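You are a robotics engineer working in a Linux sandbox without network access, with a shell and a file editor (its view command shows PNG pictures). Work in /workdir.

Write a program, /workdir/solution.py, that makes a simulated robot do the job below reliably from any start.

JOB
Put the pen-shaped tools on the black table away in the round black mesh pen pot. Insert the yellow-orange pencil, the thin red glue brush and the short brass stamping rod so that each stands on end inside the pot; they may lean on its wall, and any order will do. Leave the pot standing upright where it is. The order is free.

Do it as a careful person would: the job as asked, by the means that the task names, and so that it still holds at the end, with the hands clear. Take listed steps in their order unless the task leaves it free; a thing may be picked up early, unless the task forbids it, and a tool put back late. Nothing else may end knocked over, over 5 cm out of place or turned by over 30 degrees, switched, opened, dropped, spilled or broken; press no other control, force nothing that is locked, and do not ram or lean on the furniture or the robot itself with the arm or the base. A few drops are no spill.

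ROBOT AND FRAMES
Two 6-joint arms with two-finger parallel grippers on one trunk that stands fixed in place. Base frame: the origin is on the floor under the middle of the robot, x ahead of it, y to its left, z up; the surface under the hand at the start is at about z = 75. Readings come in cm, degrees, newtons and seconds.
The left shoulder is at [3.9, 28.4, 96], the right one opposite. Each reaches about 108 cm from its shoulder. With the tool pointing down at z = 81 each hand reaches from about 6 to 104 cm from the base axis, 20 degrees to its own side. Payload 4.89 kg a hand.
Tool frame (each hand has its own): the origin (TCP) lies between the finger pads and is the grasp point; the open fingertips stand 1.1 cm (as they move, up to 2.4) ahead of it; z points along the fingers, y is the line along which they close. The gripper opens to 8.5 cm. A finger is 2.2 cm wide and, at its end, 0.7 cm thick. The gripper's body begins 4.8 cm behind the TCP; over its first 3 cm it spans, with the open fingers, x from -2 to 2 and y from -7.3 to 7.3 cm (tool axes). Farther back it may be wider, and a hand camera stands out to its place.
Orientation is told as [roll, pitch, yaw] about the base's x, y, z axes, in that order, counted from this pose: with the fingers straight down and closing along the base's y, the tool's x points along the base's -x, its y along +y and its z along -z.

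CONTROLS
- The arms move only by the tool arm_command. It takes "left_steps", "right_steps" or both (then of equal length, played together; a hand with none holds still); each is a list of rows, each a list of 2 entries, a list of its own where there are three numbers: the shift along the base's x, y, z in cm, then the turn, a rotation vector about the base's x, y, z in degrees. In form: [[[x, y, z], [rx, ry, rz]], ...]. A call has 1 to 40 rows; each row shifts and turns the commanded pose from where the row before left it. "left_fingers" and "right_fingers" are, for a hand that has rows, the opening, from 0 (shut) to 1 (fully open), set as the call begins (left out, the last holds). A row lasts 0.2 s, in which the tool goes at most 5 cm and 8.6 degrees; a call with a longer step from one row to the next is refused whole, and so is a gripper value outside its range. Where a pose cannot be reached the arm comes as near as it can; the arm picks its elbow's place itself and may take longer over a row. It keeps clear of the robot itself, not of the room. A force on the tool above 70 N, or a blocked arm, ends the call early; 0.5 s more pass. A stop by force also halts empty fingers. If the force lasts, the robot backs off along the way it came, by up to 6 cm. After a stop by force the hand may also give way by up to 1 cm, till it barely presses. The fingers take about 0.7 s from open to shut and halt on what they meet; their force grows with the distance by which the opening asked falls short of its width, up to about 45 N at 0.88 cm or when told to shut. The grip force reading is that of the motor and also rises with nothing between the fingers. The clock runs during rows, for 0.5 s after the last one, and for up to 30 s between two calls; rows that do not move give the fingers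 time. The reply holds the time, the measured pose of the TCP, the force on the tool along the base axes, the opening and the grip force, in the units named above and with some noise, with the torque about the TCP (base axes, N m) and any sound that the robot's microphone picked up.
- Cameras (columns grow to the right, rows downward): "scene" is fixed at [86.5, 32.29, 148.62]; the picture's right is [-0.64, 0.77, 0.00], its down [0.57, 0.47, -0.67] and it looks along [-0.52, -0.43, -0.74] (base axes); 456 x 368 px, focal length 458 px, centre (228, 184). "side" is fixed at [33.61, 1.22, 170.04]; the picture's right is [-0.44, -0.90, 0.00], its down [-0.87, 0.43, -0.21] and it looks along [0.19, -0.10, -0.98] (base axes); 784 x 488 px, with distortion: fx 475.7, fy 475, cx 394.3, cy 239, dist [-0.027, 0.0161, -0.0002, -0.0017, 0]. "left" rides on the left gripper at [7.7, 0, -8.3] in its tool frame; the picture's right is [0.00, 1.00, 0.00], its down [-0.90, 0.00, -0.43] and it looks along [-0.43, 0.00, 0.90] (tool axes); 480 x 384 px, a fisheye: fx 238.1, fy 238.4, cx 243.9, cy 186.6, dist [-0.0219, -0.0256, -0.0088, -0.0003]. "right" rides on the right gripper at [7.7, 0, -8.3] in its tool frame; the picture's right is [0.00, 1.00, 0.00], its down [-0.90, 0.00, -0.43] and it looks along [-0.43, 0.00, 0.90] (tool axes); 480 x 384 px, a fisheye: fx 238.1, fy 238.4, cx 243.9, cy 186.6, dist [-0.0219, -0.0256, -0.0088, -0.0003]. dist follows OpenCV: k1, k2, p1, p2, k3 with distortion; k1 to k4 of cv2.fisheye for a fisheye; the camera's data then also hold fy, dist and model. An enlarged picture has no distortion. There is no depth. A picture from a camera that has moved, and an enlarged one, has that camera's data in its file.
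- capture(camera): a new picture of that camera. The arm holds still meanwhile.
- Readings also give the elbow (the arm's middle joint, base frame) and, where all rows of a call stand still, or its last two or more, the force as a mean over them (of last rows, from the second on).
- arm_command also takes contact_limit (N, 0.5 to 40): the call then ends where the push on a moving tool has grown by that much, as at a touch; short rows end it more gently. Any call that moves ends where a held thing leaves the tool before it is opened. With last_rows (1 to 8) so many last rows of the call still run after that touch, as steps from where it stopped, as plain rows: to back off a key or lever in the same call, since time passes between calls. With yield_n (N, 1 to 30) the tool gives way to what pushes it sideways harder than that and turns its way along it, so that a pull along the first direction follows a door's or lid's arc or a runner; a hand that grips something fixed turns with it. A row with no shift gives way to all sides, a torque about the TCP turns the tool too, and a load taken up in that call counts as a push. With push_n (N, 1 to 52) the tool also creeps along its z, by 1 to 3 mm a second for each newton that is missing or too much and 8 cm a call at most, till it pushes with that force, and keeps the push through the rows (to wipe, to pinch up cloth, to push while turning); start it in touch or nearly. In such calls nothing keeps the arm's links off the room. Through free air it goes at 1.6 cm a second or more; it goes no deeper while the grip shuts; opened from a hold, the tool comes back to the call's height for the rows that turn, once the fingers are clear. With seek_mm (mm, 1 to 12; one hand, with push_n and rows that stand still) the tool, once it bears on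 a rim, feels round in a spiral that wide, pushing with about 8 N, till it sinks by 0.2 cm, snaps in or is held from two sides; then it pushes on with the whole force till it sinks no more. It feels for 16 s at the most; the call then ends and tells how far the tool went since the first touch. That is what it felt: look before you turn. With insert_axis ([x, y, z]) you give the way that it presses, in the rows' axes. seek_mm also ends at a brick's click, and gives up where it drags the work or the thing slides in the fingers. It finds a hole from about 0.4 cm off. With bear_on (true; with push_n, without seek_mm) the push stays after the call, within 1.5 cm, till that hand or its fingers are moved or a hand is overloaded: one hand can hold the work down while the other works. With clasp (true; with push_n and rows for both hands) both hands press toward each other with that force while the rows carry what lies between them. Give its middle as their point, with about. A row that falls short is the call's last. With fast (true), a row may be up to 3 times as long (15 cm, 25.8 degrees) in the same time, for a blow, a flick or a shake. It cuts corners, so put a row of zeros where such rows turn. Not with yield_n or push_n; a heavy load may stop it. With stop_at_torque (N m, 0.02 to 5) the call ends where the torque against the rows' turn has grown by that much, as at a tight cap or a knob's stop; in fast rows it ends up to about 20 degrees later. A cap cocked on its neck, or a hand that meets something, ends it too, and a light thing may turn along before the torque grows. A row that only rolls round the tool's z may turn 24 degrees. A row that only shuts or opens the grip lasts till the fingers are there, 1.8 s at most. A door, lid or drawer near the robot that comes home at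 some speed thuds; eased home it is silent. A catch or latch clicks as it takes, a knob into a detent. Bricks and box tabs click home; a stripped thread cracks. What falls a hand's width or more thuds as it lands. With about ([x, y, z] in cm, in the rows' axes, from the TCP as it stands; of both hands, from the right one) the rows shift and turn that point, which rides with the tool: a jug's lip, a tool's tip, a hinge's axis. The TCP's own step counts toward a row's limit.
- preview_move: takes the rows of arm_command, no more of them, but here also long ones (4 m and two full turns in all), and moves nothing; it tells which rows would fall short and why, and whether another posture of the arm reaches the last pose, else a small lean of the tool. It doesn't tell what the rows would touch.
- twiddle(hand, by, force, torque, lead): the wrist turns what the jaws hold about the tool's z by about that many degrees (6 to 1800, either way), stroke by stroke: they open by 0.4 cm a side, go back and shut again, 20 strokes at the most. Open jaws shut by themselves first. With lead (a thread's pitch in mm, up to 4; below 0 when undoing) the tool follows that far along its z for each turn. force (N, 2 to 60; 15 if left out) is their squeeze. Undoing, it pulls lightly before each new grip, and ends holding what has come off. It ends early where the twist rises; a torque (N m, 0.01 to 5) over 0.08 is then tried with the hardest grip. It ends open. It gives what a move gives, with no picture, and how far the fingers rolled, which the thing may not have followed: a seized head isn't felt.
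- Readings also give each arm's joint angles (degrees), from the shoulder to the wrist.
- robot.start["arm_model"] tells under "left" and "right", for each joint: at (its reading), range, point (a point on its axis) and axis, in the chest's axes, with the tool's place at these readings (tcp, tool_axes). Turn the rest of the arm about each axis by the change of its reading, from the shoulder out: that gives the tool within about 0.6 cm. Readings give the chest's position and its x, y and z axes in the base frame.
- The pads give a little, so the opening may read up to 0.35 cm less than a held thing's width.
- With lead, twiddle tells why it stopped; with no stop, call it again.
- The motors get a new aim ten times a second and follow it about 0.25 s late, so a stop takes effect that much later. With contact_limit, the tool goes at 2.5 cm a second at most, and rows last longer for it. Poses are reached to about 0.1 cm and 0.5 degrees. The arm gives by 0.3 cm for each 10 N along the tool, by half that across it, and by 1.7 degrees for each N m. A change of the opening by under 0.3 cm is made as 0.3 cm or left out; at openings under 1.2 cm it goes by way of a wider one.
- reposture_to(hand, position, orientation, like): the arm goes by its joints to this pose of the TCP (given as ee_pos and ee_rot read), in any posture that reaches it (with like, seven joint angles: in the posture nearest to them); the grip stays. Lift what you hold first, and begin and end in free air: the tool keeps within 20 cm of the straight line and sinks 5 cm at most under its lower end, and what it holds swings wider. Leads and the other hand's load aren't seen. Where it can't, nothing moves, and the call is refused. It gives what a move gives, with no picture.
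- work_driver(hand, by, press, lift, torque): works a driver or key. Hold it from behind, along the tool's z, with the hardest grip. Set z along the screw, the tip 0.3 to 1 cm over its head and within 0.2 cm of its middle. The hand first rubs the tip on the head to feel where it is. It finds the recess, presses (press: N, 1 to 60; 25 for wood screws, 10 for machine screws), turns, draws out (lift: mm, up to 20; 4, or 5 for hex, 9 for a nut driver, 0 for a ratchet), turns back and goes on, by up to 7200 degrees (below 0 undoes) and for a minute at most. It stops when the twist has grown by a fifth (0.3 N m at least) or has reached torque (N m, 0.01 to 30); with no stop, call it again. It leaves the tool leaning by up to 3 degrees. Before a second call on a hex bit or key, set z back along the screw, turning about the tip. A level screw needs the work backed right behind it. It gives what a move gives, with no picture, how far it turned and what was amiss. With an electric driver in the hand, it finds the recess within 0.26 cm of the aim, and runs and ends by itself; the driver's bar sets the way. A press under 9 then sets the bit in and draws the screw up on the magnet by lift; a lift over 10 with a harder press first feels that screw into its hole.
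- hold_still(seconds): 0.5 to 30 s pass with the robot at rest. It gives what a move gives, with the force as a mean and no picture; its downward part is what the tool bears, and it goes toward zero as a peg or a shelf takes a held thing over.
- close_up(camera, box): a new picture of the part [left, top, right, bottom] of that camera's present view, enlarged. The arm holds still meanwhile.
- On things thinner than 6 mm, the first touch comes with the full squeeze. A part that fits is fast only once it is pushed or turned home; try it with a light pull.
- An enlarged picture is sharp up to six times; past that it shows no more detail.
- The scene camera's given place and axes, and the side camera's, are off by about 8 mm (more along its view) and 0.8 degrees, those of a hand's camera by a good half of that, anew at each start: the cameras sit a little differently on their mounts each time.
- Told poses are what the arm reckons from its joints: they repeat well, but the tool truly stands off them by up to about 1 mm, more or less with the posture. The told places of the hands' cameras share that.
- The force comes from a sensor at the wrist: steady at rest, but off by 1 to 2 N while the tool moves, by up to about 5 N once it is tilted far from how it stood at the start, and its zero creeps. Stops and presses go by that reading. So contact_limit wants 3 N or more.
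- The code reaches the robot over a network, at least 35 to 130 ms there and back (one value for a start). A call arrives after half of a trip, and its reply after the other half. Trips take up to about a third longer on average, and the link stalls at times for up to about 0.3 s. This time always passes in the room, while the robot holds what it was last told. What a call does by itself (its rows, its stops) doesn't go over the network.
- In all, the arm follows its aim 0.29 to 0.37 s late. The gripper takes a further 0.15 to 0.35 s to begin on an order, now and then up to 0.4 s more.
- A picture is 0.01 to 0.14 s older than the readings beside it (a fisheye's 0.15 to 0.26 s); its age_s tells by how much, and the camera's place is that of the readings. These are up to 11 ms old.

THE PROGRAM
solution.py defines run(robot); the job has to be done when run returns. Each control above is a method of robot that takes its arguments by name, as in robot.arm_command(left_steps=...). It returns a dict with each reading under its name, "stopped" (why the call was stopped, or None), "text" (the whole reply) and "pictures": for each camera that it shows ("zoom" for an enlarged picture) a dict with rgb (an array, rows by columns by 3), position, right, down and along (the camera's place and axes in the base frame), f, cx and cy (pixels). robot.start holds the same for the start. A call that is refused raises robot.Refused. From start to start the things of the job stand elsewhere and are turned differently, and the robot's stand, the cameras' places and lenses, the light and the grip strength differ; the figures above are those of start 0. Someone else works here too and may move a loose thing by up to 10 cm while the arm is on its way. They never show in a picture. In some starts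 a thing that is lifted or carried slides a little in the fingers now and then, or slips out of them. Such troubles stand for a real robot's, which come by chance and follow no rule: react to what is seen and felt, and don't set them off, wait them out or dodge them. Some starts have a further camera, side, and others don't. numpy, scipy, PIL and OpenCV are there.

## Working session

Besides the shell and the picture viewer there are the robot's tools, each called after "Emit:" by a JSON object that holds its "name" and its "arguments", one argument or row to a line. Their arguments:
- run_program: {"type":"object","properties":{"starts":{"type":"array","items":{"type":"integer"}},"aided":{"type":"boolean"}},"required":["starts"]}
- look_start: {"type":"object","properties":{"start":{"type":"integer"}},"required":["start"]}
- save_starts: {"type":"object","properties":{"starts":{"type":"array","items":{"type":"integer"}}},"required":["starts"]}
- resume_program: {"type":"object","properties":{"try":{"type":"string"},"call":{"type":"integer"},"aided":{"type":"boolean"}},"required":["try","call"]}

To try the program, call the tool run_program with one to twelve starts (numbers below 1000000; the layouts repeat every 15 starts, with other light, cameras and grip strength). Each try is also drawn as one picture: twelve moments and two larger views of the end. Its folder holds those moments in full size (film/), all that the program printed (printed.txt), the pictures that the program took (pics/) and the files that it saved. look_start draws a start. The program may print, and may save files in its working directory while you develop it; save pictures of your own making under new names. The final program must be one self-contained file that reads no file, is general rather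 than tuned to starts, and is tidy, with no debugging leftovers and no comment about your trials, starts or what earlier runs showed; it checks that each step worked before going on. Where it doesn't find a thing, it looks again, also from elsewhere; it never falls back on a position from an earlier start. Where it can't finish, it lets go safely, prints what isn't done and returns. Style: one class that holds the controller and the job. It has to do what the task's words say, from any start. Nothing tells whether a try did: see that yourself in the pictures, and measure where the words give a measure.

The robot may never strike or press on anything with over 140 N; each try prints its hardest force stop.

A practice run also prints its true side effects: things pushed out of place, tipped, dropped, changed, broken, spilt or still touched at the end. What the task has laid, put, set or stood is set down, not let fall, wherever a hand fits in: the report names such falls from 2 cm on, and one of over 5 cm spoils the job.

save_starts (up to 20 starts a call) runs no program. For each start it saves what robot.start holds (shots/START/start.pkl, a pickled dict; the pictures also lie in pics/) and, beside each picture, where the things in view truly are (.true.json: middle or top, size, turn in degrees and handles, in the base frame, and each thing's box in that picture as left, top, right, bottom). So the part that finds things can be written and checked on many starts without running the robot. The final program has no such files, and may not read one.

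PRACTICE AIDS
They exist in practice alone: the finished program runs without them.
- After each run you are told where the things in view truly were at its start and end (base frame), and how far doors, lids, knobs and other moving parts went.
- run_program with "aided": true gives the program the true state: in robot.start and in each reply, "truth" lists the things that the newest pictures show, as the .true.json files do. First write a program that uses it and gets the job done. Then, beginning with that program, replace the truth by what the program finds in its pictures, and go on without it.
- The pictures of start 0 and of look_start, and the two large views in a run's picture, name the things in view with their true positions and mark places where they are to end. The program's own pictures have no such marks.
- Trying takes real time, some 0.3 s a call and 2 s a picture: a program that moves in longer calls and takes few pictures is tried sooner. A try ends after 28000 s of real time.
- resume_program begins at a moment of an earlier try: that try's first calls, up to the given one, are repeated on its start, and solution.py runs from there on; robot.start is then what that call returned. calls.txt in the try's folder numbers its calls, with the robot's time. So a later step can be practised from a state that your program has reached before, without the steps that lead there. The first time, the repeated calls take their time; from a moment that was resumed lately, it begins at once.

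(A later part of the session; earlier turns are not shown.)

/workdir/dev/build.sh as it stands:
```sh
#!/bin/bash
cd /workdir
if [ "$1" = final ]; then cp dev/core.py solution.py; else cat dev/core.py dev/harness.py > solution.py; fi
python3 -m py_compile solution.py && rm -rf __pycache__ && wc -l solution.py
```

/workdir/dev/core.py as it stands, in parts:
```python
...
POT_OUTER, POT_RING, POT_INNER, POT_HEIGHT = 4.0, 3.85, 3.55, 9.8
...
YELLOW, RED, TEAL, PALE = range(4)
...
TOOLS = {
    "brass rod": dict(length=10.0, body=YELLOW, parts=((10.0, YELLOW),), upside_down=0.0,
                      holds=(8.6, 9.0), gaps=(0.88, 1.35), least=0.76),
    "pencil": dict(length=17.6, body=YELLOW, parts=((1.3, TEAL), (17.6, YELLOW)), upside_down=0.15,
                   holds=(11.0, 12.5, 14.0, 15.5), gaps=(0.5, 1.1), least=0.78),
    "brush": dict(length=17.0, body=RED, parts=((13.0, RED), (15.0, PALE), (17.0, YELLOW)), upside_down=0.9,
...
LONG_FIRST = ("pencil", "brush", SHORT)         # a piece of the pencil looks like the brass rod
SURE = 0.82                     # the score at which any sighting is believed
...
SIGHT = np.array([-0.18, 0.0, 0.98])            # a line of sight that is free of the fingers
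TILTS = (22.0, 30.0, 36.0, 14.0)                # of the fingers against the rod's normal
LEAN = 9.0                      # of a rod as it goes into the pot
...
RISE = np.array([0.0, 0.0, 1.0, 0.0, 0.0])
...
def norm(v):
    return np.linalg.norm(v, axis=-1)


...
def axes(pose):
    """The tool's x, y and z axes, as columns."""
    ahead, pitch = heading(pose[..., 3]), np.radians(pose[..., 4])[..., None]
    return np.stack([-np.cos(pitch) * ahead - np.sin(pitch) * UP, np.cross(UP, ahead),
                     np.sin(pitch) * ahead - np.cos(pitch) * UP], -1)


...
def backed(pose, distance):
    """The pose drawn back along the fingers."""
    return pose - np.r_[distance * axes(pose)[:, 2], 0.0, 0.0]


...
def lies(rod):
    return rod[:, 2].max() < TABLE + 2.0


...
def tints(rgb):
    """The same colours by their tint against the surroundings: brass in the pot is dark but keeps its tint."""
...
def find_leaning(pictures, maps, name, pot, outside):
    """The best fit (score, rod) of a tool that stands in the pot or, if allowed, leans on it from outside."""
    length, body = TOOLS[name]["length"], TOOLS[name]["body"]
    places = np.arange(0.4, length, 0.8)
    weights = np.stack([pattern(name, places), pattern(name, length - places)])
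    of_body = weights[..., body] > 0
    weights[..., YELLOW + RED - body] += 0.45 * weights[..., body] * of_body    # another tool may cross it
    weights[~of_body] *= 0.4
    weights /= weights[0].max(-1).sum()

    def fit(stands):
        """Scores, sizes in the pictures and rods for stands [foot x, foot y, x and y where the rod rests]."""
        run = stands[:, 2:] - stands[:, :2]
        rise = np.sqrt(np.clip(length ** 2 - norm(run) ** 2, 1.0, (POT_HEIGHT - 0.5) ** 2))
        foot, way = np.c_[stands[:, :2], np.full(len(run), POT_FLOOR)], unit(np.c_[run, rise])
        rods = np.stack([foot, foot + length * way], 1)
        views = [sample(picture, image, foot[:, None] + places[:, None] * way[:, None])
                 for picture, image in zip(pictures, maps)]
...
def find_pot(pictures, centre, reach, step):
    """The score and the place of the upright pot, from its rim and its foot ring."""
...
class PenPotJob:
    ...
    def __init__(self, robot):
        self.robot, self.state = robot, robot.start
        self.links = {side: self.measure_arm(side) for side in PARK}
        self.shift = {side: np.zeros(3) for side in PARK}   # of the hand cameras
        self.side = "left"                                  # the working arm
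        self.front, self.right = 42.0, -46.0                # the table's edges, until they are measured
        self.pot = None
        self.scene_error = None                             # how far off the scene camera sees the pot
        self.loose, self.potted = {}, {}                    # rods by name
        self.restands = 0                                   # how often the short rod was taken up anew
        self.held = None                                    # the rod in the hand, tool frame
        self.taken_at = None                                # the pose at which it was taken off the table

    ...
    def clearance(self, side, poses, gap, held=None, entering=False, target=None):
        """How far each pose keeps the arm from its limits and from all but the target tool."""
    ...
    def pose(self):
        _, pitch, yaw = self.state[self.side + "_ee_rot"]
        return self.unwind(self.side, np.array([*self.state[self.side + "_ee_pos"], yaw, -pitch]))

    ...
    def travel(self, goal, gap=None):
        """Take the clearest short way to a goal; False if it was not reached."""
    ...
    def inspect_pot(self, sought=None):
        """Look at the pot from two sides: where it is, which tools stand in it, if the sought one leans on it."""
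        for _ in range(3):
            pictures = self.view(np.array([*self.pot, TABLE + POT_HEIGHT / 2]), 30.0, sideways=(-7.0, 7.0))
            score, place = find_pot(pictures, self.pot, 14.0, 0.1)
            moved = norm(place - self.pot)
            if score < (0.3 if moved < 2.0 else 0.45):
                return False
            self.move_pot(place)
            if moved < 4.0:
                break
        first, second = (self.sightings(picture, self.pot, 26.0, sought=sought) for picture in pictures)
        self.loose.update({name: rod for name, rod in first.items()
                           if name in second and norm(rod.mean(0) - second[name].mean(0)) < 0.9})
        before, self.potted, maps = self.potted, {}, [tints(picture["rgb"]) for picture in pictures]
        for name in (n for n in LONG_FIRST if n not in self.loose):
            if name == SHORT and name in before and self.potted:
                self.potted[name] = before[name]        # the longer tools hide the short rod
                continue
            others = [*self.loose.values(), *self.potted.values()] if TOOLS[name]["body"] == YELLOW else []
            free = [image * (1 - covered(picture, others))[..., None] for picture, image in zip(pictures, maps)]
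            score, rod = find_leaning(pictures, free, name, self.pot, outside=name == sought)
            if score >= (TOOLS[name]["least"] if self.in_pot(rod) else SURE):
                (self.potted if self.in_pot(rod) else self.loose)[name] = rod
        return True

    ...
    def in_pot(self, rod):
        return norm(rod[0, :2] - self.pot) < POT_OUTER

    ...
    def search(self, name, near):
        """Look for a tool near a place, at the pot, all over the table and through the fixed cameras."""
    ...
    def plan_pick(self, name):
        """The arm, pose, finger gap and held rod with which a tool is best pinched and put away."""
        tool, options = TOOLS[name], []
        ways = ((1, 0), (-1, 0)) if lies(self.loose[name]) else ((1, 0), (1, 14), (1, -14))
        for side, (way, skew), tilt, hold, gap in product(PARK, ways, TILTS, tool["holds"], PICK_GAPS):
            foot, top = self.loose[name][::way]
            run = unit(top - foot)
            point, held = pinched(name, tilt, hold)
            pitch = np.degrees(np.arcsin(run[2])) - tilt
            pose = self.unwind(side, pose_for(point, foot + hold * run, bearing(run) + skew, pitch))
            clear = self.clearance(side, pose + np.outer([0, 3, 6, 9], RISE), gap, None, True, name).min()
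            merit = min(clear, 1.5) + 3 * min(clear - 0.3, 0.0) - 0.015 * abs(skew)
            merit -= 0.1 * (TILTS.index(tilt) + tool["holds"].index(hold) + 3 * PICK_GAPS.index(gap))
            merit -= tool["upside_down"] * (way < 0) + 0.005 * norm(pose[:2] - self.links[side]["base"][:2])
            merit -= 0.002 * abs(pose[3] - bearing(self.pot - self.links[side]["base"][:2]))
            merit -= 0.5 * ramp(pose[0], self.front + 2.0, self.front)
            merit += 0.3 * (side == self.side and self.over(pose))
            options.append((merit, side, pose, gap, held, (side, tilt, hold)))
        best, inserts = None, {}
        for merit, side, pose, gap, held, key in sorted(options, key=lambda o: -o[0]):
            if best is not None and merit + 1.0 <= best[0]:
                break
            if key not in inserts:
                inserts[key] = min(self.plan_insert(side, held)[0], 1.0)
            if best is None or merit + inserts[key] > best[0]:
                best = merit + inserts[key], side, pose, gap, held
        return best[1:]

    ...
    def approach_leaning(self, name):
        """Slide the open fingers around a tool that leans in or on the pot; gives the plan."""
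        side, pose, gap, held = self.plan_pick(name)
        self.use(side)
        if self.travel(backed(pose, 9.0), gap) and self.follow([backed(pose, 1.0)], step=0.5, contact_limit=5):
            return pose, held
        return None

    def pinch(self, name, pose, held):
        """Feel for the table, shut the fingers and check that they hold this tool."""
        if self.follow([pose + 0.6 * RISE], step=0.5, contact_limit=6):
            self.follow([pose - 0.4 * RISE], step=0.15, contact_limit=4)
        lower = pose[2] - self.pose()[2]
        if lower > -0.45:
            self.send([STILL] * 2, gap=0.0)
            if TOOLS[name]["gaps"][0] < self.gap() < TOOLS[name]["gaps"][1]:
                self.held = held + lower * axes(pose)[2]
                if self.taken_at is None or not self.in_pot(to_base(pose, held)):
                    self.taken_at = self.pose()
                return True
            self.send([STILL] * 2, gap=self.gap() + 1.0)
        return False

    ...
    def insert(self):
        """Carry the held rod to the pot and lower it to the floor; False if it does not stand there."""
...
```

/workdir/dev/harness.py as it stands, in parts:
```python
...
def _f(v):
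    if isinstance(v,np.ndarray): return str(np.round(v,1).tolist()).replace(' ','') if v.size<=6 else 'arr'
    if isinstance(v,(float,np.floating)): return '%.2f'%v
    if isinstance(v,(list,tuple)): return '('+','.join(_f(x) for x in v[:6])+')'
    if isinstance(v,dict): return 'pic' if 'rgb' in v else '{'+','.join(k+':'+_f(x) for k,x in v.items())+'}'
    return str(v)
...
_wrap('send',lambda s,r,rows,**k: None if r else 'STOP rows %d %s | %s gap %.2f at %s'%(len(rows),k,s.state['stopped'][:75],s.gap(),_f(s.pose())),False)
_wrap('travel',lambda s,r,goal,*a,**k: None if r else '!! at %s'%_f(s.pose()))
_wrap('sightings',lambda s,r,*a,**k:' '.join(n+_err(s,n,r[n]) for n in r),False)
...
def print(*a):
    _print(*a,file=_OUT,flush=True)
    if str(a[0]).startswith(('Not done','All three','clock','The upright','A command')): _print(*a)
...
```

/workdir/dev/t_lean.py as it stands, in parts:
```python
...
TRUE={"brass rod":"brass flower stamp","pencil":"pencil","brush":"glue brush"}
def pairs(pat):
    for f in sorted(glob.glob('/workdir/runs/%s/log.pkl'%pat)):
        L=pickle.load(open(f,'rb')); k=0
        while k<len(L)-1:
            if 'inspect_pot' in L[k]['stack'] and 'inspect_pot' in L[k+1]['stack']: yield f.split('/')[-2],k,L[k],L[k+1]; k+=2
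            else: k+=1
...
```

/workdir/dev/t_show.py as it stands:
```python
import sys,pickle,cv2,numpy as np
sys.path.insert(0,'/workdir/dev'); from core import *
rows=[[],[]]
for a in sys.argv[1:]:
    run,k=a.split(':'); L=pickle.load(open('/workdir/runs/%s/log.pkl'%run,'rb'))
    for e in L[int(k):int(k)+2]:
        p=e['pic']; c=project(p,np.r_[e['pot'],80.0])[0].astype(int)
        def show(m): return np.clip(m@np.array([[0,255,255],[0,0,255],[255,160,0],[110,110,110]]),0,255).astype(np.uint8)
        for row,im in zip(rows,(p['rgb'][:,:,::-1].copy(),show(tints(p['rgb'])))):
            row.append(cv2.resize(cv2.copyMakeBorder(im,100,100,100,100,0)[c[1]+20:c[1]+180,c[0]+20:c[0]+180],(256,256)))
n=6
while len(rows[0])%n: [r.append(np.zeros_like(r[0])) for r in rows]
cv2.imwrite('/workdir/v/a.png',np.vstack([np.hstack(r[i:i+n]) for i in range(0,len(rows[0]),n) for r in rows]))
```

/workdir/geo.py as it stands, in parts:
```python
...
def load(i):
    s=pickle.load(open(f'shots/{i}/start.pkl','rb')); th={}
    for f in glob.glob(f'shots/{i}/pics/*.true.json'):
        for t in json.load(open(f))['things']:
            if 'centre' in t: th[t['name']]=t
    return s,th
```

Emit:
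{"name": "run_program", "arguments": {
  "starts": [12,7,9,3,10,11,14,13],
  "aided": true
}}

```text
start 12: the program ran to its end; ended at 137 s after 68 calls; force stops 0; side effects: none; picture: runs/013_start12/film.png
truly, at the start (base frame, cm): brass flower stamp middle [66.4, 29.1, 75.5], turned 103.0 degrees; pen pot top [79.2, 15.9, 75.4], turned 49.0 degrees; glue brush middle [58.3, -25.3, 75.5], turned -46.0 degrees; pencil middle [66.2, -7.8, 75.4], turned 81.0 degrees; metal bowl middle [92.0, -26.8, 77.1], turned -90.0 degrees; pen pot middle [79.2, 15.9, 79.9], turned 49.0 degrees; mallet middle [88.1, -9.6, 75.7], turned -177.0 degrees; clear ruler middle [90.0, 31.2, 75.2], turned 151.0 degrees; lining cloth middle [90.2, 44.4, 75.6], its own corners [[74.0, 62.6, 75.0], [71.1, 47.0, 75.0], [97.2, 26.2, 75.1], [106.8, 46.5, 75.6]], 100% lying open; double-sided tape roll middle [84.1, 55.6, 75.8], turned -90.0 degrees; tape backing scrap middle [98.6, -19.9, 75.0], its own corners [[97.7, -18.8, 75.0], [98.8, -21.1, 75.0], [99.3, -20.8, 75.0], [98.3, -18.7, 75.0]], 100% lying open; leather card holder middle [90.6, 21.7, 75.1], turned -69.0 degrees; tape backing scrap middle [88.8, -0.1, 75.0], its own corners [[87.2, 0.0, 75.0], [87.3, -0.8, 75.0], [90.2, -0.3, 75.0], [90.0, 0.4, 75.0]], 100% lying open
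truly, at the end (base frame, cm): brass flower stamp middle [81.1, 14.9, 80.3], turned 160.0 degrees; pen pot top [79.3, 15.4, 75.4], turned 48.0 degrees; glue brush middle [58.3, -25.3, 75.5], turned -46.0 degrees; pencil middle [66.2, -7.8, 75.4], turned 81.0 degrees
clock ['[81.1, 14.9, 80.3] LEAN 16', '[66.2, -7.8, 75.4] LEAN 89', '[58.3, -25.3, 75.5] LEAN 88'] 136.8 pictures 22

start 7: the program ran to its end; ended at 120 s after 63 calls; force stops 0; side effects: none; picture: runs/013_start7/film.png
truly, at the start (base frame, cm): brass flower stamp middle [68.3, 26.2, 75.5], turned -55.0 degrees; pen pot top [86.9, 6.9, 75.4], turned -100.0 degrees; glue brush middle [68.4, -43.0, 75.5], turned -152.0 degrees; pencil middle [58.1, -19.9, 75.4], turned -160.0 degrees; pen pot middle [86.9, 6.9, 79.9], turned -100.0 degrees
truly, at the end (base frame, cm): brass flower stamp middle [88.9, 5.9, 80.4], turned -24.0 degrees; pen pot top [86.9, 6.9, 75.4], turned -100.0 degrees; glue brush middle [68.4, -43.0, 75.5], turned -152.0 degrees; pencil middle [58.1, -19.9, 75.4], turned -160.0 degrees
clock ['[88.9, 5.9, 80.4] LEAN 11', '[58.1, -19.9, 75.4] LEAN 89', '[68.4, -43.0, 75.5] LEAN 88'] 119.9 pictures 22

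start 9: the program ran to its end; ended at 113 s after 57 calls; force stops 0; side effects: none; picture: runs/013_start9/film.png
truly, at the start (base frame, cm): brass flower stamp middle [52.9, 36.3, 75.5], turned 80.0 degrees; pen pot top [58.2, -11.2, 75.4], turned 131.0 degrees; glue brush middle [78.5, -37.2, 75.5], turned 70.0 degrees; pencil middle [66.2, -3.1, 75.4], turned 89.0 degrees; pen pot middle [58.2, -11.2, 79.9], turned 131.0 degrees
truly, at the end (base frame, cm): brass flower stamp middle [59.7, -10.7, 80.3], turned -145.0 degrees; pen pot top [58.2, -11.2, 75.4], turned 131.0 degrees; glue brush middle [78.5, -37.2, 75.5], turned 70.0 degrees; pencil middle [66.2, -3.1, 75.4], turned 89.0 degrees; pen pot middle [58.2, -11.2, 79.9], turned 131.0 degrees
clock ['[59.7, -10.7, 80.3] LEAN 19', '[66.2, -3.1, 75.4] LEAN 89', '[78.5, -37.2, 75.5] LEAN 88'] 113.3 pictures 17

start 3: the program ran to its end; ended at 147 s after 67 calls; force stops 0; side effects: none; picture: runs/013_start3/film.png
truly, at the start (base frame, cm): brass flower stamp middle [75.3, 6.0, 75.5], turned 156.0 degrees; pen pot top [78.7, -7.9, 75.4], turned 136.0 degrees; glue brush middle [65.9, -15.8, 75.5], turned 118.0 degrees; pencil middle [84.9, -28.9, 75.4], turned -58.0 degrees; pen pot middle [78.7, -7.9, 79.9], turned 136.0 degrees; metal bowl middle [102.0, -31.8, 77.1], turned -90.0 degrees
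truly, at the end (base frame, cm): brass flower stamp middle [78.1, -8.6, 80.0], turned -151.0 degrees; pen pot top [78.6, -8.0, 75.4], turned 136.0 degrees; glue brush middle [65.9, -15.8, 75.5], turned 118.0 degrees; pencil middle [84.9, -28.9, 75.4], turned -58.0 degrees
clock ['[78.1, -8.6, 80.0] LEAN 29', '[84.9, -28.9, 75.4] LEAN 89', '[65.9, -15.8, 75.5] LEAN 88'] 146.7 pictures 23

start 10: the program ran to its end; ended at 414 s after 220 calls; force stops 0; side effects: none; picture: runs/013_start10/film.png
truly, at the start (base frame, cm): brass flower stamp middle [69.5, 32.6, 75.5], turned -113.0 degrees; pen pot top [83.6, 19.8, 75.4], turned 13.0 degrees; glue brush middle [79.0, -31.2, 75.5], turned -44.0 degrees; pencil middle [80.6, 0.6, 75.4], turned -87.0 degrees; pen pot middle [83.6, 19.8, 79.9], turned 13.0 degrees; metal bowl middle [97.0, -21.8, 77.1], turned -90.0 degrees
truly, at the end (base frame, cm): brass flower stamp middle [83.0, 19.3, 80.0], turned 50.0 degrees; pen pot top [83.6, 19.7, 75.4], turned 13.0 degrees; glue brush middle [79.0, -31.2, 75.5], turned -44.0 degrees; pencil middle [80.6, 0.6, 75.4], turned -87.0 degrees
clock ['[83.0, 19.3, 80.0] LEAN 28', '[80.6, 0.6, 75.4] LEAN 89', '[79.0, -31.2, 75.5] LEAN 88'] 413.6 pictures 91

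start 11: the program ran to its end; ended at 178 s after 85 calls; force stops 0; side effects: none; picture: runs/013_start11/film.png
truly, at the start (base frame, cm): brass flower stamp middle [71.3, 6.3, 75.5], turned -53.0 degrees; pen pot top [85.1, -15.8, 75.4], turned -3.0 degrees; glue brush middle [58.7, -44.9, 75.5], turned -123.0 degrees; pencil middle [63.3, -6.4, 75.4], turned 98.0 degrees; pen pot middle [85.1, -15.8, 79.9], turned -3.0 degrees
truly, at the end (base frame, cm): brass flower stamp middle [84.8, -16.5, 79.9], turned -127.0 degrees; pen pot top [85.1, -15.9, 75.4], turned -3.0 degrees; glue brush middle [58.7, -44.9, 75.5], turned -123.0 degrees; pencil middle [63.3, -6.4, 75.4], turned 98.0 degrees
clock ['[84.8, -16.5, 79.9] LEAN 32', '[63.3, -6.4, 75.4] LEAN 89', '[58.7, -44.9, 75.5] LEAN 88'] 177.8 pictures 30

start 14: the program ran to its end; ended at 124 s after 57 calls; force stops 0; side effects: none; picture: runs/013_start14/film.png
truly, at the start (base frame, cm): brass flower stamp middle [87.1, 14.7, 75.5], turned 97.0 degrees; pen pot top [68.2, 4.8, 75.4], turned 39.0 degrees; glue brush middle [76.0, -5.0, 75.5], turned -11.0 degrees; pencil middle [76.6, -22.2, 75.4], turned 37.0 degrees; pen pot middle [68.2, 4.8, 79.9], turned 39.0 degrees; metal bowl middle [97.0, -21.8, 77.1], turned -90.0 degrees; leather card holder middle [95.6, 26.7, 75.1], turned -69.0 degrees; tape backing scrap middle [93.8, 4.9, 75.0], its own corners [[92.2, 5.0, 75.0], [92.3, 4.2, 75.0], [95.2, 4.7, 75.0], [95.0, 5.4, 75.0]], 100% lying open
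truly, at the end (base frame, cm): brass flower stamp middle [69.9, 5.8, 80.3], turned 39.0 degrees; pen pot top [68.4, 4.8, 75.4], turned 40.0 degrees; glue brush middle [76.0, -5.0, 75.5], turned -11.0 degrees; pencil middle [76.6, -22.2, 75.4], turned 37.0 degrees
clock ['[69.9, 5.8, 80.3] LEAN 16', '[76.6, -22.2, 75.4] LEAN 89', '[76.0, -5.0, 75.5] LEAN 88'] 123.6 pictures 17

start 13: the program ran to its end; ended at 145 s after 69 calls; force stops 0; side effects: none; picture: runs/013_start13/film.png
truly, at the start (base frame, cm): brass flower stamp middle [70.5, 19.1, 75.5], turned -109.0 degrees; pen pot top [65.3, -2.4, 75.4], turned -151.0 degrees; glue brush middle [48.4, 3.6, 75.5], turned 58.0 degrees; pencil middle [88.0, -35.4, 75.4], turned -26.0 degrees; pen pot middle [65.3, -2.4, 79.9], turned -151.0 degrees; tape backing scrap middle [88.8, 4.9, 75.0], its own corners [[87.2, 5.0, 75.0], [87.3, 4.2, 75.0], [90.2, 4.7, 75.0], [90.0, 5.4, 75.0]], 100% lying open
truly, at the end (base frame, cm): brass flower stamp middle [67.1, -3.4, 80.4], turned -32.0 degrees; pen pot top [65.3, -2.3, 75.4], turned -148.0 degrees; glue brush middle [48.4, 3.6, 75.5], turned 58.0 degrees; pencil middle [88.0, -35.4, 75.4], turned -26.0 degrees
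clock ['[67.1, -3.4, 80.4] LEAN 11', '[88.0, -35.4, 75.4] LEAN 89', '[48.4, 3.6, 75.5] LEAN 88'] 144.6 pictures 23
```

```bash
cd /workdir; cat > dev/e.sh <<'E'
#!/bin/bash
grep -v "find_lying\|find_pot\|sightings\|plan_carry\|watch_pot\|put_away\|camera_shift\|search(" /workdir/runs/$1/detail.txt | sed -e 's/the force on the tool changed by as much as/TOUCH/; s/the held thing left the tool.*gap/DROP gap/; s/\[[0-9.]*s #/[#/; s/plan_pick -> //; s/send -> *STOP rows [0-9]* {[^}]*} | stopped in//; s/brass rod/stamp/g; s/find_leaning/fit/' | cut -c1-${2:-160}
E
chmod +x dev/e.sh; for s in 3 11; do echo == $s; dev/e.sh 013_start$s | awk '/FORCED/{f=1} f' | grep -v "inspect_pot"| head -32; done; echo == 10;  dev/e.sh 013_start10 | head -50
```

```text
== 3
FORCED DROP yaw -150
  50.8 travel([78.3,-8.5,96.1,-150.4,21.0]) -> False !! at [77.8,-8.7,96.1,-147.2,21.3] [#9]
  62.1 travel([79.2,-8.0,96.5,24.9,45.0]) -> False !! at [79.4,-7.7,90.6,-150.0,20.4] [#9]
  62.1 insert() -> False yaw -150 gap 0.00 foot [3.6,2.2,6.4] [#9]
        fit stamp 0.96 [[80.4,-7.7,75.4],[76.1,-10.0,84.1]] true [78.1, -8.6, 80.0] LEAN 29
  71.6  stamp right [77.6,-8.7,84.9,-138.7,24.7] gap 3 hold 8.5 clear -0.3 ins 0.7 [#11]
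  77.4 travel([80.5,-6.3,93.0,-138.7,24.7],3.00) -> False !! at [78.5,-6.8,93.8,-125.4,22.6] [#11]
        fit stamp 0.94 [[80.4,-7.8,75.4],[76.3,-9.9,84.2]] true [78.1, -8.6, 80.0] LEAN 29
  85.4  stamp right [77.8,-8.7,84.9,-138.3,26.1] gap 3 hold 8.5 clear -0.1 ins 0.7 [#13]
  91.4 travel([80.8,-6.0,93.0,-138.3,26.1],3.00) -> False !! at [78.3,-6.8,93.8,-121.7,23.7] [#13]
        fit stamp 0.94 [[80.5,-7.7,75.4],[76.1,-9.8,84.2]] true [78.1, -8.6, 80.0] LEAN 29
  99.5  stamp right [77.8,-8.6,84.9,-140.6,25.4] gap 3 hold 8.5 clear -0.2 ins 0.7 [#15]
 105.5 travel([80.7,-6.2,93.0,-140.6,25.4],3.00) -> False !! at [78.4,-6.8,93.8,-124.6,22.8] [#15]
        fit stamp 0.96 [[80.3,-7.8,75.4],[76.1,-10.0,84.2]] true [78.1, -8.6, 80.0] LEAN 29
 114.0  stamp right [77.7,-8.7,84.9,-138.6,25.4] gap 3 hold 8.5 clear -0.2 ins 0.7 [#17]
 120.1 travel([80.6,-6.2,93.0,-138.6,25.4],3.00) -> False !! at [78.4,-6.8,93.7,-124.8,22.7] [#17]
        fit stamp 0.94 [[80.4,-7.7,75.4],[76.1,-10.0,84.2]] true [78.1, -8.6, 80.0] LEAN 29
 128.2  stamp right [77.7,-8.7,84.9,-138.3,25.2] gap 3 hold 8.5 clear -0.2 ins 0.7 [#19]
 134.2 travel([80.6,-6.2,93.0,-138.3,25.2],3.00) -> False !! at [78.3,-6.8,93.7,-124.4,22.9] [#19]
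        fit stamp 0.95 [[80.4,-7.7,75.4],[76.1,-9.9,84.2]] true [78.1, -8.6, 80.0] LEAN 29
clock ['[78.1, -8.6, 80.0] LEAN 29', '[84.9, -28.9, 75.4] LEAN 89', '[65.9, -15.8, 75.5] LEAN 88'] 146.7 pictures 23
== 11
FORCED DROP yaw -127
  85.2 travel([84.8,-16.3,96.1,-127.9,21.0]) -> False !! at [83.5,-16.8,96.1,-119.5,22.1] [#16]
  96.0 travel([85.6,-15.7,96.5,18.3,45.0]) -> False !! at [85.0,-15.9,87.7,-127.6,21.0] [#16]
  96.0 insert() -> False yaw -128 gap 0.00 foot [1.9,2.6,3.4] [#16]
        fit stamp 0.93 [[86.4,-14.6,75.4],[83.3,-18.8,83.9]] true [84.8, -16.5, 79.9] LEAN 32
 105.5  stamp right [84.3,-16.8,84.4,-112.6,22.6] gap 2 hold 8.1 clear 0.0 ins 0.1 [#18]
 111.0 travel([85.6,-13.6,92.7,-112.6,22.6],2.00) -> False !! at [84.8,-13.9,92.8,-109.3,22.0] [#18]
        fit stamp 0.92 [[86.4,-15.0,75.4],[83.2,-18.8,84.1]] true [84.8, -16.5, 79.9] LEAN 32
 119.0  stamp right [84.2,-17.1,84.8,-115.8,24.1] gap 3 hold 8.5 clear -0.5 ins 0.3 [#20]
 124.6 travel([85.8,-13.7,93.0,-115.8,24.1],3.00) -> False !! at [84.4,-14.1,93.5,-108.5,23.4] [#20]
        fit stamp 0.94 [[86.4,-14.8,75.4],[83.4,-18.8,84.0]] true [84.8, -16.5, 79.9] LEAN 32
 132.3  stamp right [84.4,-16.9,84.5,-112.6,23.6] gap 3 hold 8.1 clear -0.3 ins 0.2 [#22]
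 137.8 travel([85.8,-13.6,92.7,-112.6,23.6],3.00) -> False !! at [84.6,-13.8,93.0,-107.9,22.8] [#22]
        fit stamp 0.91 [[86.3,-15.0,75.4],[83.2,-18.9,84.1]] true [84.8, -16.5, 79.9] LEAN 32
 146.1  stamp right [84.2,-17.1,84.8,-114.3,24.4] gap 3 hold 8.5 clear -0.5 ins 0.3 [#24]
 151.7 travel([85.7,-13.7,93.0,-114.3,24.4],3.00) -> False !! at [84.4,-14.1,93.4,-108.0,23.4] [#24]
        fit stamp 0.95 [[86.4,-14.9,75.4],[83.4,-18.8,84.1]] true [84.8, -16.5, 79.9] LEAN 32
 159.9  stamp right [84.3,-17.0,84.8,-113.3,24.2] gap 3 hold 8.5 clear -0.5 ins 0.2 [#26]
 165.4 travel([85.7,-13.6,93.0,-113.3,24.2],3.00) -> False !! at [84.4,-13.9,93.4,-107.4,23.4] [#26]
        fit stamp 0.91 [[86.3,-14.8,75.4],[83.3,-18.8,84.1]] true [84.8, -16.5, 79.9] LEAN 32
clock ['[84.8, -16.5, 79.9] LEAN 32', '[63.3, -6.4, 75.4] LEAN 89', '[58.7, -44.9, 75.5] LEAN 88'] 177.8 pictures 30
== 10
  15.3 survey ->  front 47.2 right -45.0 shift {left:[0.2,-0.2,-0.5],right:[-0.1,0.1,0.1]} [#3]
        fit pencil 0.10 [[81.7,22.1,75.4],[90.5,20.2,90.4]] true [80.6, 0.6, 75.4] LEAN 89
  25.6 inspect_pot() -> True pot [0.1,0.2] potted  [#5]
  25.6 locate_pot((pic,pic,pic,pic)) -> True  [#5]
  25.6  stamp left [71.1,37.0,77.6,67.2,-36.0] gap 3 hold 8.1 clear 2.7 ins 0.9 [#5]
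  30.2  stamp left [71.1,36.4,77.6,66.4,-36.0] gap 3 hold 8.1 clear 2.7 ins 0.9 [#6]
  34.2  stamp left [71.2,36.4,77.6,66.5,-36.0] gap 3 hold 8.1 clear 2.7 ins 0.9 [#7]
  38.1  row 6 (left hand): TOUCH w gap 3.00 at [71.2,36.3,77.6,66.5,-36.0] [#7]
  39.7 pinch ->  True gap 0.97 F 44 dz 0.09 [#7]
  41.9  row 7 (left hand): DROP gap 0.00 at [71.8,34.3,84.7,52.0,-21.4] [#8]
  41.9 insert() -> False yaw 52 gap 0.00 foot [-17.1,7.7,4.9] [#8]
        fit pencil 0.10 [[80.4,20.9,75.4],[90.6,20.2,89.7]] true [80.6, 0.6, 75.4] LEAN 89
  48.4 inspect_pot(stamp) -> True pot [0.0,0.2] potted  [#10]
  48.4  stamp left [72.6,38.4,77.6,62.2,-36.0] gap 3 hold 8.1 clear 2.7 ins 0.9 [#10]
  53.0  stamp left [72.6,37.7,77.6,61.8,-36.0] gap 3 hold 8.1 clear 2.7 ins 0.9 [#11]
  57.0  stamp left [72.7,37.8,77.6,61.6,-36.0] gap 3 hold 8.1 clear 2.7 ins 0.9 [#12]
  61.2  row 8 (left hand): TOUCH w gap 3.00 at [72.7,37.7,77.6,61.7,-36.4] [#12]
  62.8 pinch ->  True gap 0.97 F 44 dz 0.07 [#12]
FORCED DROP yaw -128
  89.8 insert() -> False yaw -16 gap 0.00 foot [1.0,-0.4,11.6] [#14]
        fit pencil 0.79 [[84.4,20.9,75.4],[79.6,16.2,91.6]] true [80.6, 0.6, 75.4] LEAN 89
        fit stamp 0.48 [[94.7,23.2,75.4],[88.7,19.7,82.6]] true [83.0, 19.3, 80.0] LEAN 28
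  95.6 inspect_pot(stamp) -> True pot [-0.0,0.2] potted pencil[1.4,17.9,8.1]lean22 [#16]
 100.5  stamp left [80.4,3.0,77.6,93.9,-22.0] gap 3 hold 8.6 clear 1.9 ins -0.6 [#18]
        fit pencil 0.78 [[84.5,21.3,75.4],[79.7,16.1,91.5]] true [80.6, 0.6, 75.4] LEAN 89
        fit stamp 0.47 [[94.7,23.2,75.4],[88.7,19.7,82.6]] true [83.0, 19.3, 80.0] LEAN 28
 116.4 inspect_pot(stamp) -> True pot [-0.0,0.2] potted pencil[1.5,18.1,8.1]lean23 [#22]
 143.6  stamp left [80.5,2.8,77.6,94.0,-22.0] gap 3 hold 8.6 clear 2.1 ins -0.6 [#28]
        fit pencil 0.78 [[84.4,21.2,75.4],[79.8,16.1,91.6]] true [80.6, 0.6, 75.4] LEAN 89
        fit stamp 0.48 [[95.0,22.0,75.4],[88.0,23.0,82.4]] true [83.0, 19.3, 80.0] LEAN 28
 159.8 inspect_pot(stamp) -> True pot [0.0,0.3] potted pencil[1.5,18.0,8.1]lean23 [#32]
 187.0  stamp left [80.4,2.9,77.6,93.8,-22.0] gap 3 hold 8.6 clear 1.9 ins -0.6 [#38]
        fit pencil 0.79 [[84.5,21.3,75.4],[79.7,16.1,91.5]] true [80.6, 0.6, 75.4] LEAN 89
        fit stamp 0.47 [[94.7,23.4,75.4],[88.7,19.9,82.5]] true [83.0, 19.3, 80.0] LEAN 28
 203.2 inspect_pot(stamp) -> True pot [-0.0,0.3] potted pencil[1.5,18.1,8.1]lean23 [#42]
 230.3  stamp left [80.4,2.7,77.6,93.8,-22.0] gap 3 hold 8.6 clear 2.1 ins -0.6 [#48]
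        fit pencil 0.80 [[84.6,21.3,75.4],[79.7,16.1,91.5]] true [80.6, 0.6, 75.4] LEAN 89
        fit stamp 0.47 [[94.7,23.4,75.4],[88.7,19.9,82.5]] true [83.0, 19.3, 80.0] LEAN 28
 246.6 inspect_pot(stamp) -> True pot [0.0,0.3] potted pencil[1.5,18.1,8.0]lean23 [#52]
 273.7  stamp left [80.4,3.0,77.6,94.0,-22.0] gap 3 hold 8.6 clear 1.9 ins -0.6 [#58]
        fit pencil 0.79 [[84.4,21.2,75.4],[79.7,16.1,91.6]] true [80.6, 0.6, 75.4] LEAN 89
        fit stamp 0.45 [[94.7,23.3,75.4],[88.7,19.7,82.6]] true [83.0, 19.3, 80.0] LEAN 28
 289.9 inspect_pot(stamp) -> True pot [-0.0,0.2] potted pencil[1.5,18.0,8.1]lean23 [#62]
 316.9  stamp left [80.5,2.7,77.6,93.7,-22.0] gap 3 hold 8.6 clear 2.1 ins -0.6 [#68]
        fit pencil 0.78 [[84.5,21.2,75.4],[79.7,16.0,91.5]] true [80.6, 0.6, 75.4] LEAN 89
        fit stamp 0.46 [[94.7,23.3,75.4],[88.7,19.7,82.6]] true [83.0, 19.3, 80.0] LEAN 28
 332.8 inspect_pot(stamp) -> True pot [-0.0,0.2] potted pencil[1.5,18.0,8.1]lean23 [#72]
 359.6  stamp left [80.4,2.9,77.6,93.7,-22.0] gap 3 hold 8.6 clear 2.0 ins -0.6 [#78]
        fit pencil 0.80 [[84.6,21.4,75.4],[79.7,16.2,91.5]] true [80.6, 0.6, 75.4] LEAN 89
        fit stamp 0.47 [[94.7,23.4,75.4],[88.7,19.9,82.5]] true [83.0, 19.3, 80.0] LEAN 28
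```

```bash
cd /workdir; sed -n 20,36p runs/013_start3/calls.txt; grep -n "" runs/013_start3/detail.txt | sed -n '/FORCED/,+4p' | cut -c1-260; for s in 12 7 9 14 13; do echo == $s; dev/e.sh 013_start$s 130 | awk '/FORCED/{f=1} f' | grep -v "inspect_pot\|TOUCH gap\|insert() -> False\|^clock" | head -12; done
```

```text
20 35.8 s arm_command
21 37.5 s arm_command
22 37.6 s capture
23 44.8 s arm_command
24 44.9 s capture
25 50.8 s arm_command
26 56.1 s arm_command
27 57.8 s arm_command
28 59.1 s arm_command
29 61.0 s arm_command
30 62.1 s arm_command
31 63.6 s arm_command
32 69.8 s arm_command
33 69.8 s capture
34 71.6 s arm_command
35 71.6 s capture
36 77.4 s arm_command
34:FORCED DROP yaw -150
35:  50.8 travel([78.3,-8.5,96.1,-150.4,21.0]) -> False !! at [77.8,-8.7,96.1,-147.2,21.3] [0.0s #9]
36:  61.0 watch_pot ->  pot [0.1,-0.3] err [-1.5,-0.2] gap 0.00 off(tool) [-2.1,0.4,-6.9] z [87.1, 97.1] vs [80.7,89.1] [0.1s #9]
37:  62.1 travel([79.2,-8.0,96.5,24.9,45.0]) -> False !! at [79.4,-7.7,90.6,-150.0,20.4] [0.0s #9]
38:  62.1 insert() -> False yaw -150 gap 0.00 foot [3.6,2.2,6.4] [0.5s #9]
== 12
FORCED DROP yaw -129
        fit stamp 0.96 [[80.2,16.6,75.4],[76.8,12.7,84.0]] true [78.7, 15.3, 79.9] LEAN 29
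  95.3  stamp left [78.3,14.4,84.4,-130.9,23.5] gap 2 hold 8.1 clear -0.1 ins -0.2 [#16]
 110.5 pinch ->  True gap 0.97 F 25 dz -0.44 [#16]
 114.5 draw_out() -> True gap 0.97 [#17]
 126.6  row 22 (left hand): DROP gap 0.00 at [79.4,15.3,86.0,-19.9,45.2] [#18]
        fit stamp 0.97 [[79.8,15.0,75.4],[82.2,14.4,85.1]] true [81.1, 14.9, 80.3] LEAN 16
== 7
FORCED DROP yaw 141
  56.9 travel([86.6,7.6,96.1,141.7,21.0]) -> False !! at [81.4,9.7,96.2,101.7,26.8] [#12]
  72.7  stamp left [78.8,19.9,77.6,105.1,-36.0] gap 3 hold 8.1 clear 2.7 ins 0.9 [#14]
  78.4  stamp left [78.7,20.1,77.6,104.8,-36.0] gap 3 hold 8.1 clear 2.7 ins 0.9 [#15]
  82.4  stamp left [78.8,20.0,77.6,104.9,-36.0] gap 3 hold 8.1 clear 2.7 ins 0.9 [#16]
  86.4  row 7 (left hand): TOUCH w gap 3.00 at [78.8,20.0,77.5,104.6,-35.9] [#16]
  88.0 pinch ->  True gap 0.96 F 25 dz 0.02 [#16]
 106.5  row 17 (left hand): TOUCH  gap 0.96 at [87.4,6.5,84.9,-23.4,45.0] [#18]
 106.5 insert() -> True yaw -23 gap 0.96 foot [0.9,-0.4,0.0] [#18]
        fit stamp 0.99 [[88.2,6.0,75.4],[90.1,5.2,85.2]] true [88.9, 5.9, 80.4] LEAN 11
== 9
FORCED DROP yaw 30
        fit stamp 0.99 [[56.8,-12.8,75.4],[60.7,-9.4,84.0]] true [58.2, -11.2, 79.5] LEAN 40
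  67.8  stamp right [58.9,-10.9,84.3,40.9,29.1] gap 2 hold 8.1 clear 0.2 ins 0.4 [#11]
  84.7 pinch ->  True gap 1.04 F 23 dz -0.41 [#11]
  88.6 draw_out() -> True gap 1.04 [#12]
 100.4 insert() -> True yaw 31 gap 1.01 foot [1.0,0.6,0.4] [#13]
        fit stamp 0.98 [[58.5,-11.6,75.4],[61.0,-9.8,84.9]] true [59.7, -10.7, 80.3] LEAN 19
== 14
FORCED DROP yaw 51
        fit stamp 0.98 [[66.8,2.3,75.4],[70.8,7.0,83.2]] true [68.5, 4.7, 79.6] LEAN 40
  74.0  stamp right [69.4,5.4,84.0,49.7,15.5] gap 2 hold 8.1 clear -0.1 ins 0.8 [#11]
  92.4 pinch ->  True gap 0.94 F 30 dz -0.40 [#11]
  96.4 draw_out() -> True gap 0.94 [#12]
 110.0 insert() -> True yaw 37 gap 0.94 foot [0.9,0.6,-0.1] [#13]
        fit stamp 0.98 [[68.9,4.8,75.4],[71.1,6.5,85.0]] true [69.9, 5.8, 80.3] LEAN 16
== 13
FORCED DROP yaw 131
  72.6  row 19 (left hand): DROP gap 0.00 at [65.3,-2.4,100.1,70.2,29.8] [#15]
  72.6 travel([65.1,-2.2,96.1,131.2,21.0]) -> False !! at [65.3,-2.4,100.1,70.2,29.8] [#15]
        fit stamp 0.97 [[66.2,-1.2,75.4],[62.3,-4.2,84.1]] true [64.4, -2.3, 80.0] LEAN 29
  97.3  stamp left [64.1,-2.9,84.5,-141.9,24.7] gap 2 hold 8.1 clear -0.1 ins 0.9 [#17]
 111.5 pinch ->  True gap 0.96 F 29 dz -0.49 [#17]
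 115.4 draw_out() -> True gap 0.96 [#18]
 130.9  row 16 (left hand): TOUCH  gap 0.96 at [65.9,-2.8,84.4,-37.1,45.0] [#19]
 130.9 insert() -> True yaw -37 gap 0.96 foot [0.9,-0.7,-0.0] [#19]
        fit stamp 0.97 [[66.4,-3.0,75.4],[68.2,-4.2,85.2]] true [67.1, -3.4, 80.4] LEAN 11
```

```bash
cd /workdir; cat > dev/t_pen.py <<'E'
import sys; sys.path.insert(0,'/workdir/dev')
from t_lean import *
import os
from multiprocessing import Pool
def data():
    if os.path.exists('/tmp/pairs.pkl'): return pickle.load(open('/tmp/pairs.pkl','rb'))
    D=[]
    for run,k,a,b in pairs('0*'):
        T={**a['truth'],**b['truth']}; pics=[a['pic'],b['pic']]
        if 'pen pot' not in T: continue
        inp={n:(T[TRUE[n]] if T.get(TRUE[n],{'centre':[0,0,0]})['centre'][2]>77 else None) for n in TRUE}
        key=(run,tuple(None if v is None else tuple(np.round(v['centre'],0)) for v in inp.values()))
        if not any(inp.values()) or any(d[0]==key for d in D): continue
        D.append((key,k,pics,find_pot(pics,a['pot'],14.0,0.1)[1],inp))
    pickle.dump(D,open('/tmp/pairs.pkl','wb')); return D
D=data()
def one(i):
    key,k,pics,pot,inp=D[i]; maps=[tints(p['rgb']) for p in pics]; o=[]
    for n in ('pencil','brush'):
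        s,rod=find_leaning(pics,maps,n,pot,False); o.append((s,inp[n] is not None,norm(rod.mean(0)-inp[n]['centre']) if inp[n] else 0))
    return o
if __name__=='__main__':
    R=Pool(os.cpu_count()).map(one,range(len(D)))
    for j,n in enumerate(('pencil','brush')):
        pos=sorted((r[j][0],D[i][0][0],D[i][1]) for i,r in enumerate(R) if r[j][1]); neg=sorted(((r[j][0],D[i][0][0],D[i][1]) for i,r in enumerate(R) if not r[j][1]),reverse=True)
        print(n,len(pos),'pos',['%.2f %s:%d'%p for p in pos[:6]],'median %.2f'%pos[len(pos)//2][0]); print(n,len(neg),'neg',['%.2f %s:%d'%p for p in neg[:6]]); print(' err',np.round(np.percentile([r[j][2] for r in R if r[j][1]],[50,90,100]),1))
E
nproc; time python3 dev/t_pen.py
```

```text
2
pencil 64 pos ['0.78 012_start7:23', '0.86 011_start12:32', '0.87 012_start2:27', '0.89 012_start7:17', '0.89 011_start12:38', '0.89 007_start5:19'] median 0.96
pencil 47 neg ['0.80 013_start9:10', '0.79 013_start14:10', '0.79 013_start10:15', '0.77 009_start8:15', '0.77 013_start13:16', '0.76 013_start12:15']
 err [0.4 0.7 1.7]
brush 32 pos ['0.66 012_start12:24', '0.71 007_start7:19', '0.75 011_start1:37', '0.77 011_start12:38', '0.77 012_start4:22', '0.78 012_start7:23'] median 0.89
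brush 79 neg ['0.47 007_start6:48', '0.47 011_start0:32', '0.47 010_start13:24', '0.47 007_start2:20', '0.47 007_start0:14', '0.47 007_start5:14']
 err [0.3 0.5 0.7]
real	0m31.352s
user	0m35.728s
sys	0m7.349s
```

```bash
cd /workdir; cp dev/core.py /tmp/core_bak.py; python3 - <<'E'
s=open('dev/core.py').read()
a='''    weights /= weights[0].max(-1).sum()
'''
assert a in s
s=s.replace(a,'''    weights[:, places > POT_HEIGHT + 2.0] *= float(__import__('os').environ.get('W',1))
'''+a)
open('dev/core.py','w').write(s)
E
for w in 2 3.5; do echo W=$w; W=$w python3 dev/t_pen.py; done
```

```text
W=2
pencil 64 pos ['0.71 012_start7:23', '0.78 012_start2:27', '0.83 011_start12:32', '0.85 011_start12:38', '0.85 012_start7:17', '0.86 008_start9:21'] median 0.94
pencil 47 neg ['0.72 013_start10:15', '0.72 013_start9:10', '0.70 013_start13:16', '0.69 013_start14:10', '0.65 009_start8:15', '0.64 013_start12:15']
 err [0.4 0.6 0.9]
brush 32 pos ['0.61 012_start12:24', '0.70 011_start1:37', '0.73 011_start12:38', '0.77 010_start8:55', '0.79 007_start7:19', '0.79 012_start4:22'] median 0.89
brush 79 neg ['0.53 010_start13:24', '0.53 007_start6:48', '0.53 011_start0:32', '0.53 007_start2:20', '0.53 007_start0:14', '0.53 007_start5:14']
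 err [0.3 0.5 0.8]
W=3.5
pencil 64 pos ['0.68 012_start7:23', '0.74 012_start2:27', '0.82 008_start9:21', '0.82 011_start12:32', '0.83 007_start7:14', '0.84 011_start12:38'] median 0.94
pencil 47 neg ['0.76 013_start9:10', '0.69 013_start10:15', '0.63 013_start14:10', '0.62 013_start13:16', '0.59 009_start8:15', '0.57 012_start10:15']
 err [0.4 0.6 0.9]
brush 32 pos ['0.55 012_start12:24', '0.58 010_start8:55', '0.70 011_start12:38', '0.75 011_start1:37', '0.78 010_start13:30', '0.81 012_start4:22'] median 0.88
brush 79 neg ['0.60 010_start13:24', '0.59 007_start6:48', '0.59 011_start0:32', '0.59 006_start1:26', '0.59 007_start2:20', '0.59 007_start0:14']
 err [0.4 0.6 2.3]
```

```bash
cd /workdir; cp /tmp/core_bak.py dev/core.py; python3 dev/t_show.py 012_start7:23 012_start2:27 012_start12:24 013_start9:10 013_start10:15 011_start12:32
```

```text
(no output)
```

View /workdir/v/a.png

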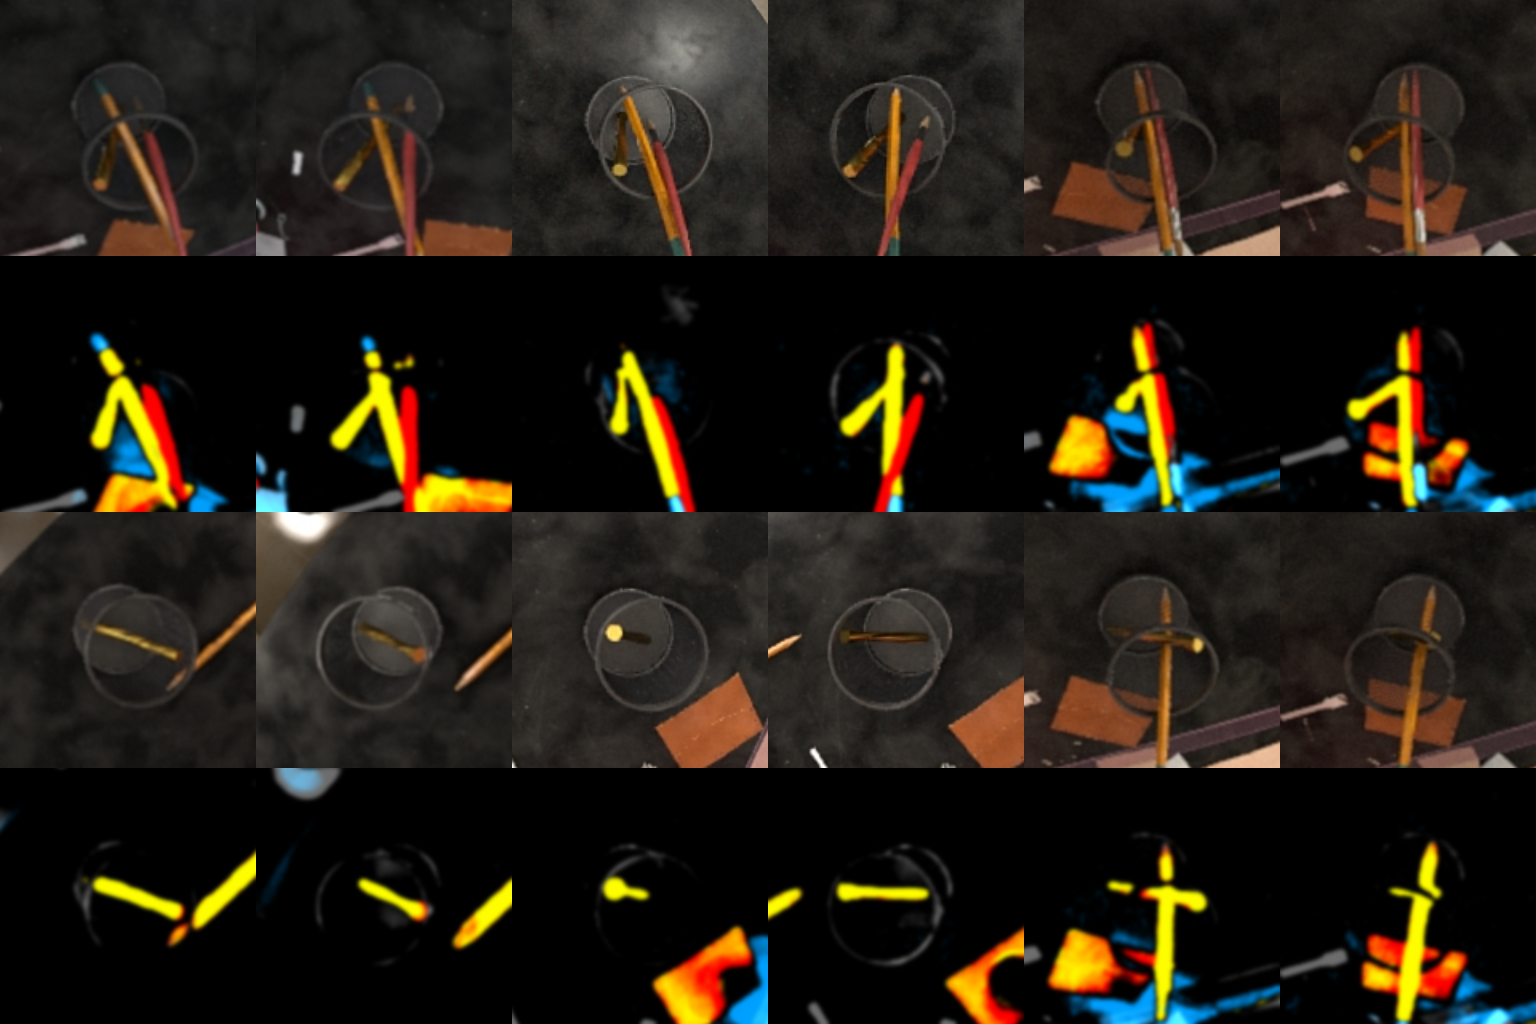

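```bash
cd /workdir; python3 - <<'E'
s=open('dev/core.py').read()
def rep(a,b,n=1):
    global s
    assert s.count(a)==n,(a,s.count(a))
    s=s.replace(a,b)
rep('''    weights /= weights[0].max(-1).sum()
''','''    weights[:, places > POT_HEIGHT + 2.0] *= 2.0 if body == YELLOW else 1.0     # tells pencil from brass rod
    weights /= weights[0].max(-1).sum()
''')
rep('''        for name in (n for n in LONG_FIRST if n not in self.loose):''','''        for name in (n for n in LONG_FIRST if n in self.handled and n not in self.loose):''')
rep('''            if score >= (TOOLS[name]["least"] if self.in_pot(rod) else SURE):
                (self.potted if self.in_pot(rod) else self.loose)[name] = rod
''','''            if self.in_pot(rod) and score >= TOOLS[name]["least"] - 0.1 * (name in before):
                self.potted[name] = rod
            elif score >= SURE:
                self.loose[name] = rod
''')
rep('''        self.restands = 0   ''','''        self.handled = set()                                # only these tools can be in the pot
        self.restands = 0   ''')
rep('''                self.held = held + lower * axes(pose)[2]
''','''                self.held = held + lower * axes(pose)[2]
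                self.handled.add(name)
''')
rep('''TILTS = (22.0, 30.0, 36.0, 14.0)                #''','''TILTS = (22.0, 30.0, 36.0, 14.0, 48.0)          #''')
rep('''            clear = self.clearance(side, pose + np.outer([0, 3, 6, 9], RISE), gap, None, True, name).min()
''','''            standoff = pose + 9.0 * RISE if lying else backed(pose, 7.0)
            clear = self.clearance(side, np.linspace(pose, standoff, 4), gap, entering=True, target=name).min()
''')
rep('''        tool, options = TOOLS[name], []
        ways = ((1, 0), (-1, 0)) if lies(self.loose[name]) else''','''        tool, lying, options = TOOLS[name], lies(self.loose[name]), []
        ways = ((1, 0), (-1, 0)) if lying else''')
rep('''self.travel(backed(pose, 9.0), gap)''','''self.travel(backed(pose, 7.0), gap)''')
open('dev/core.py','w').write(s)
h=open('dev/harness.py').read()
h=h.replace("'!! at %s'%_f(s.pose()))","'!! at %s %s %s'%(_f(s.pose()),_f(np.array(s.state[s.side+'_joint angles'][1:])),s.state['text'][:300].replace('\\n',' ')))")
open('dev/harness.py','w').write(h)
E
dev/build.sh
```

```text
994 solution.py
```

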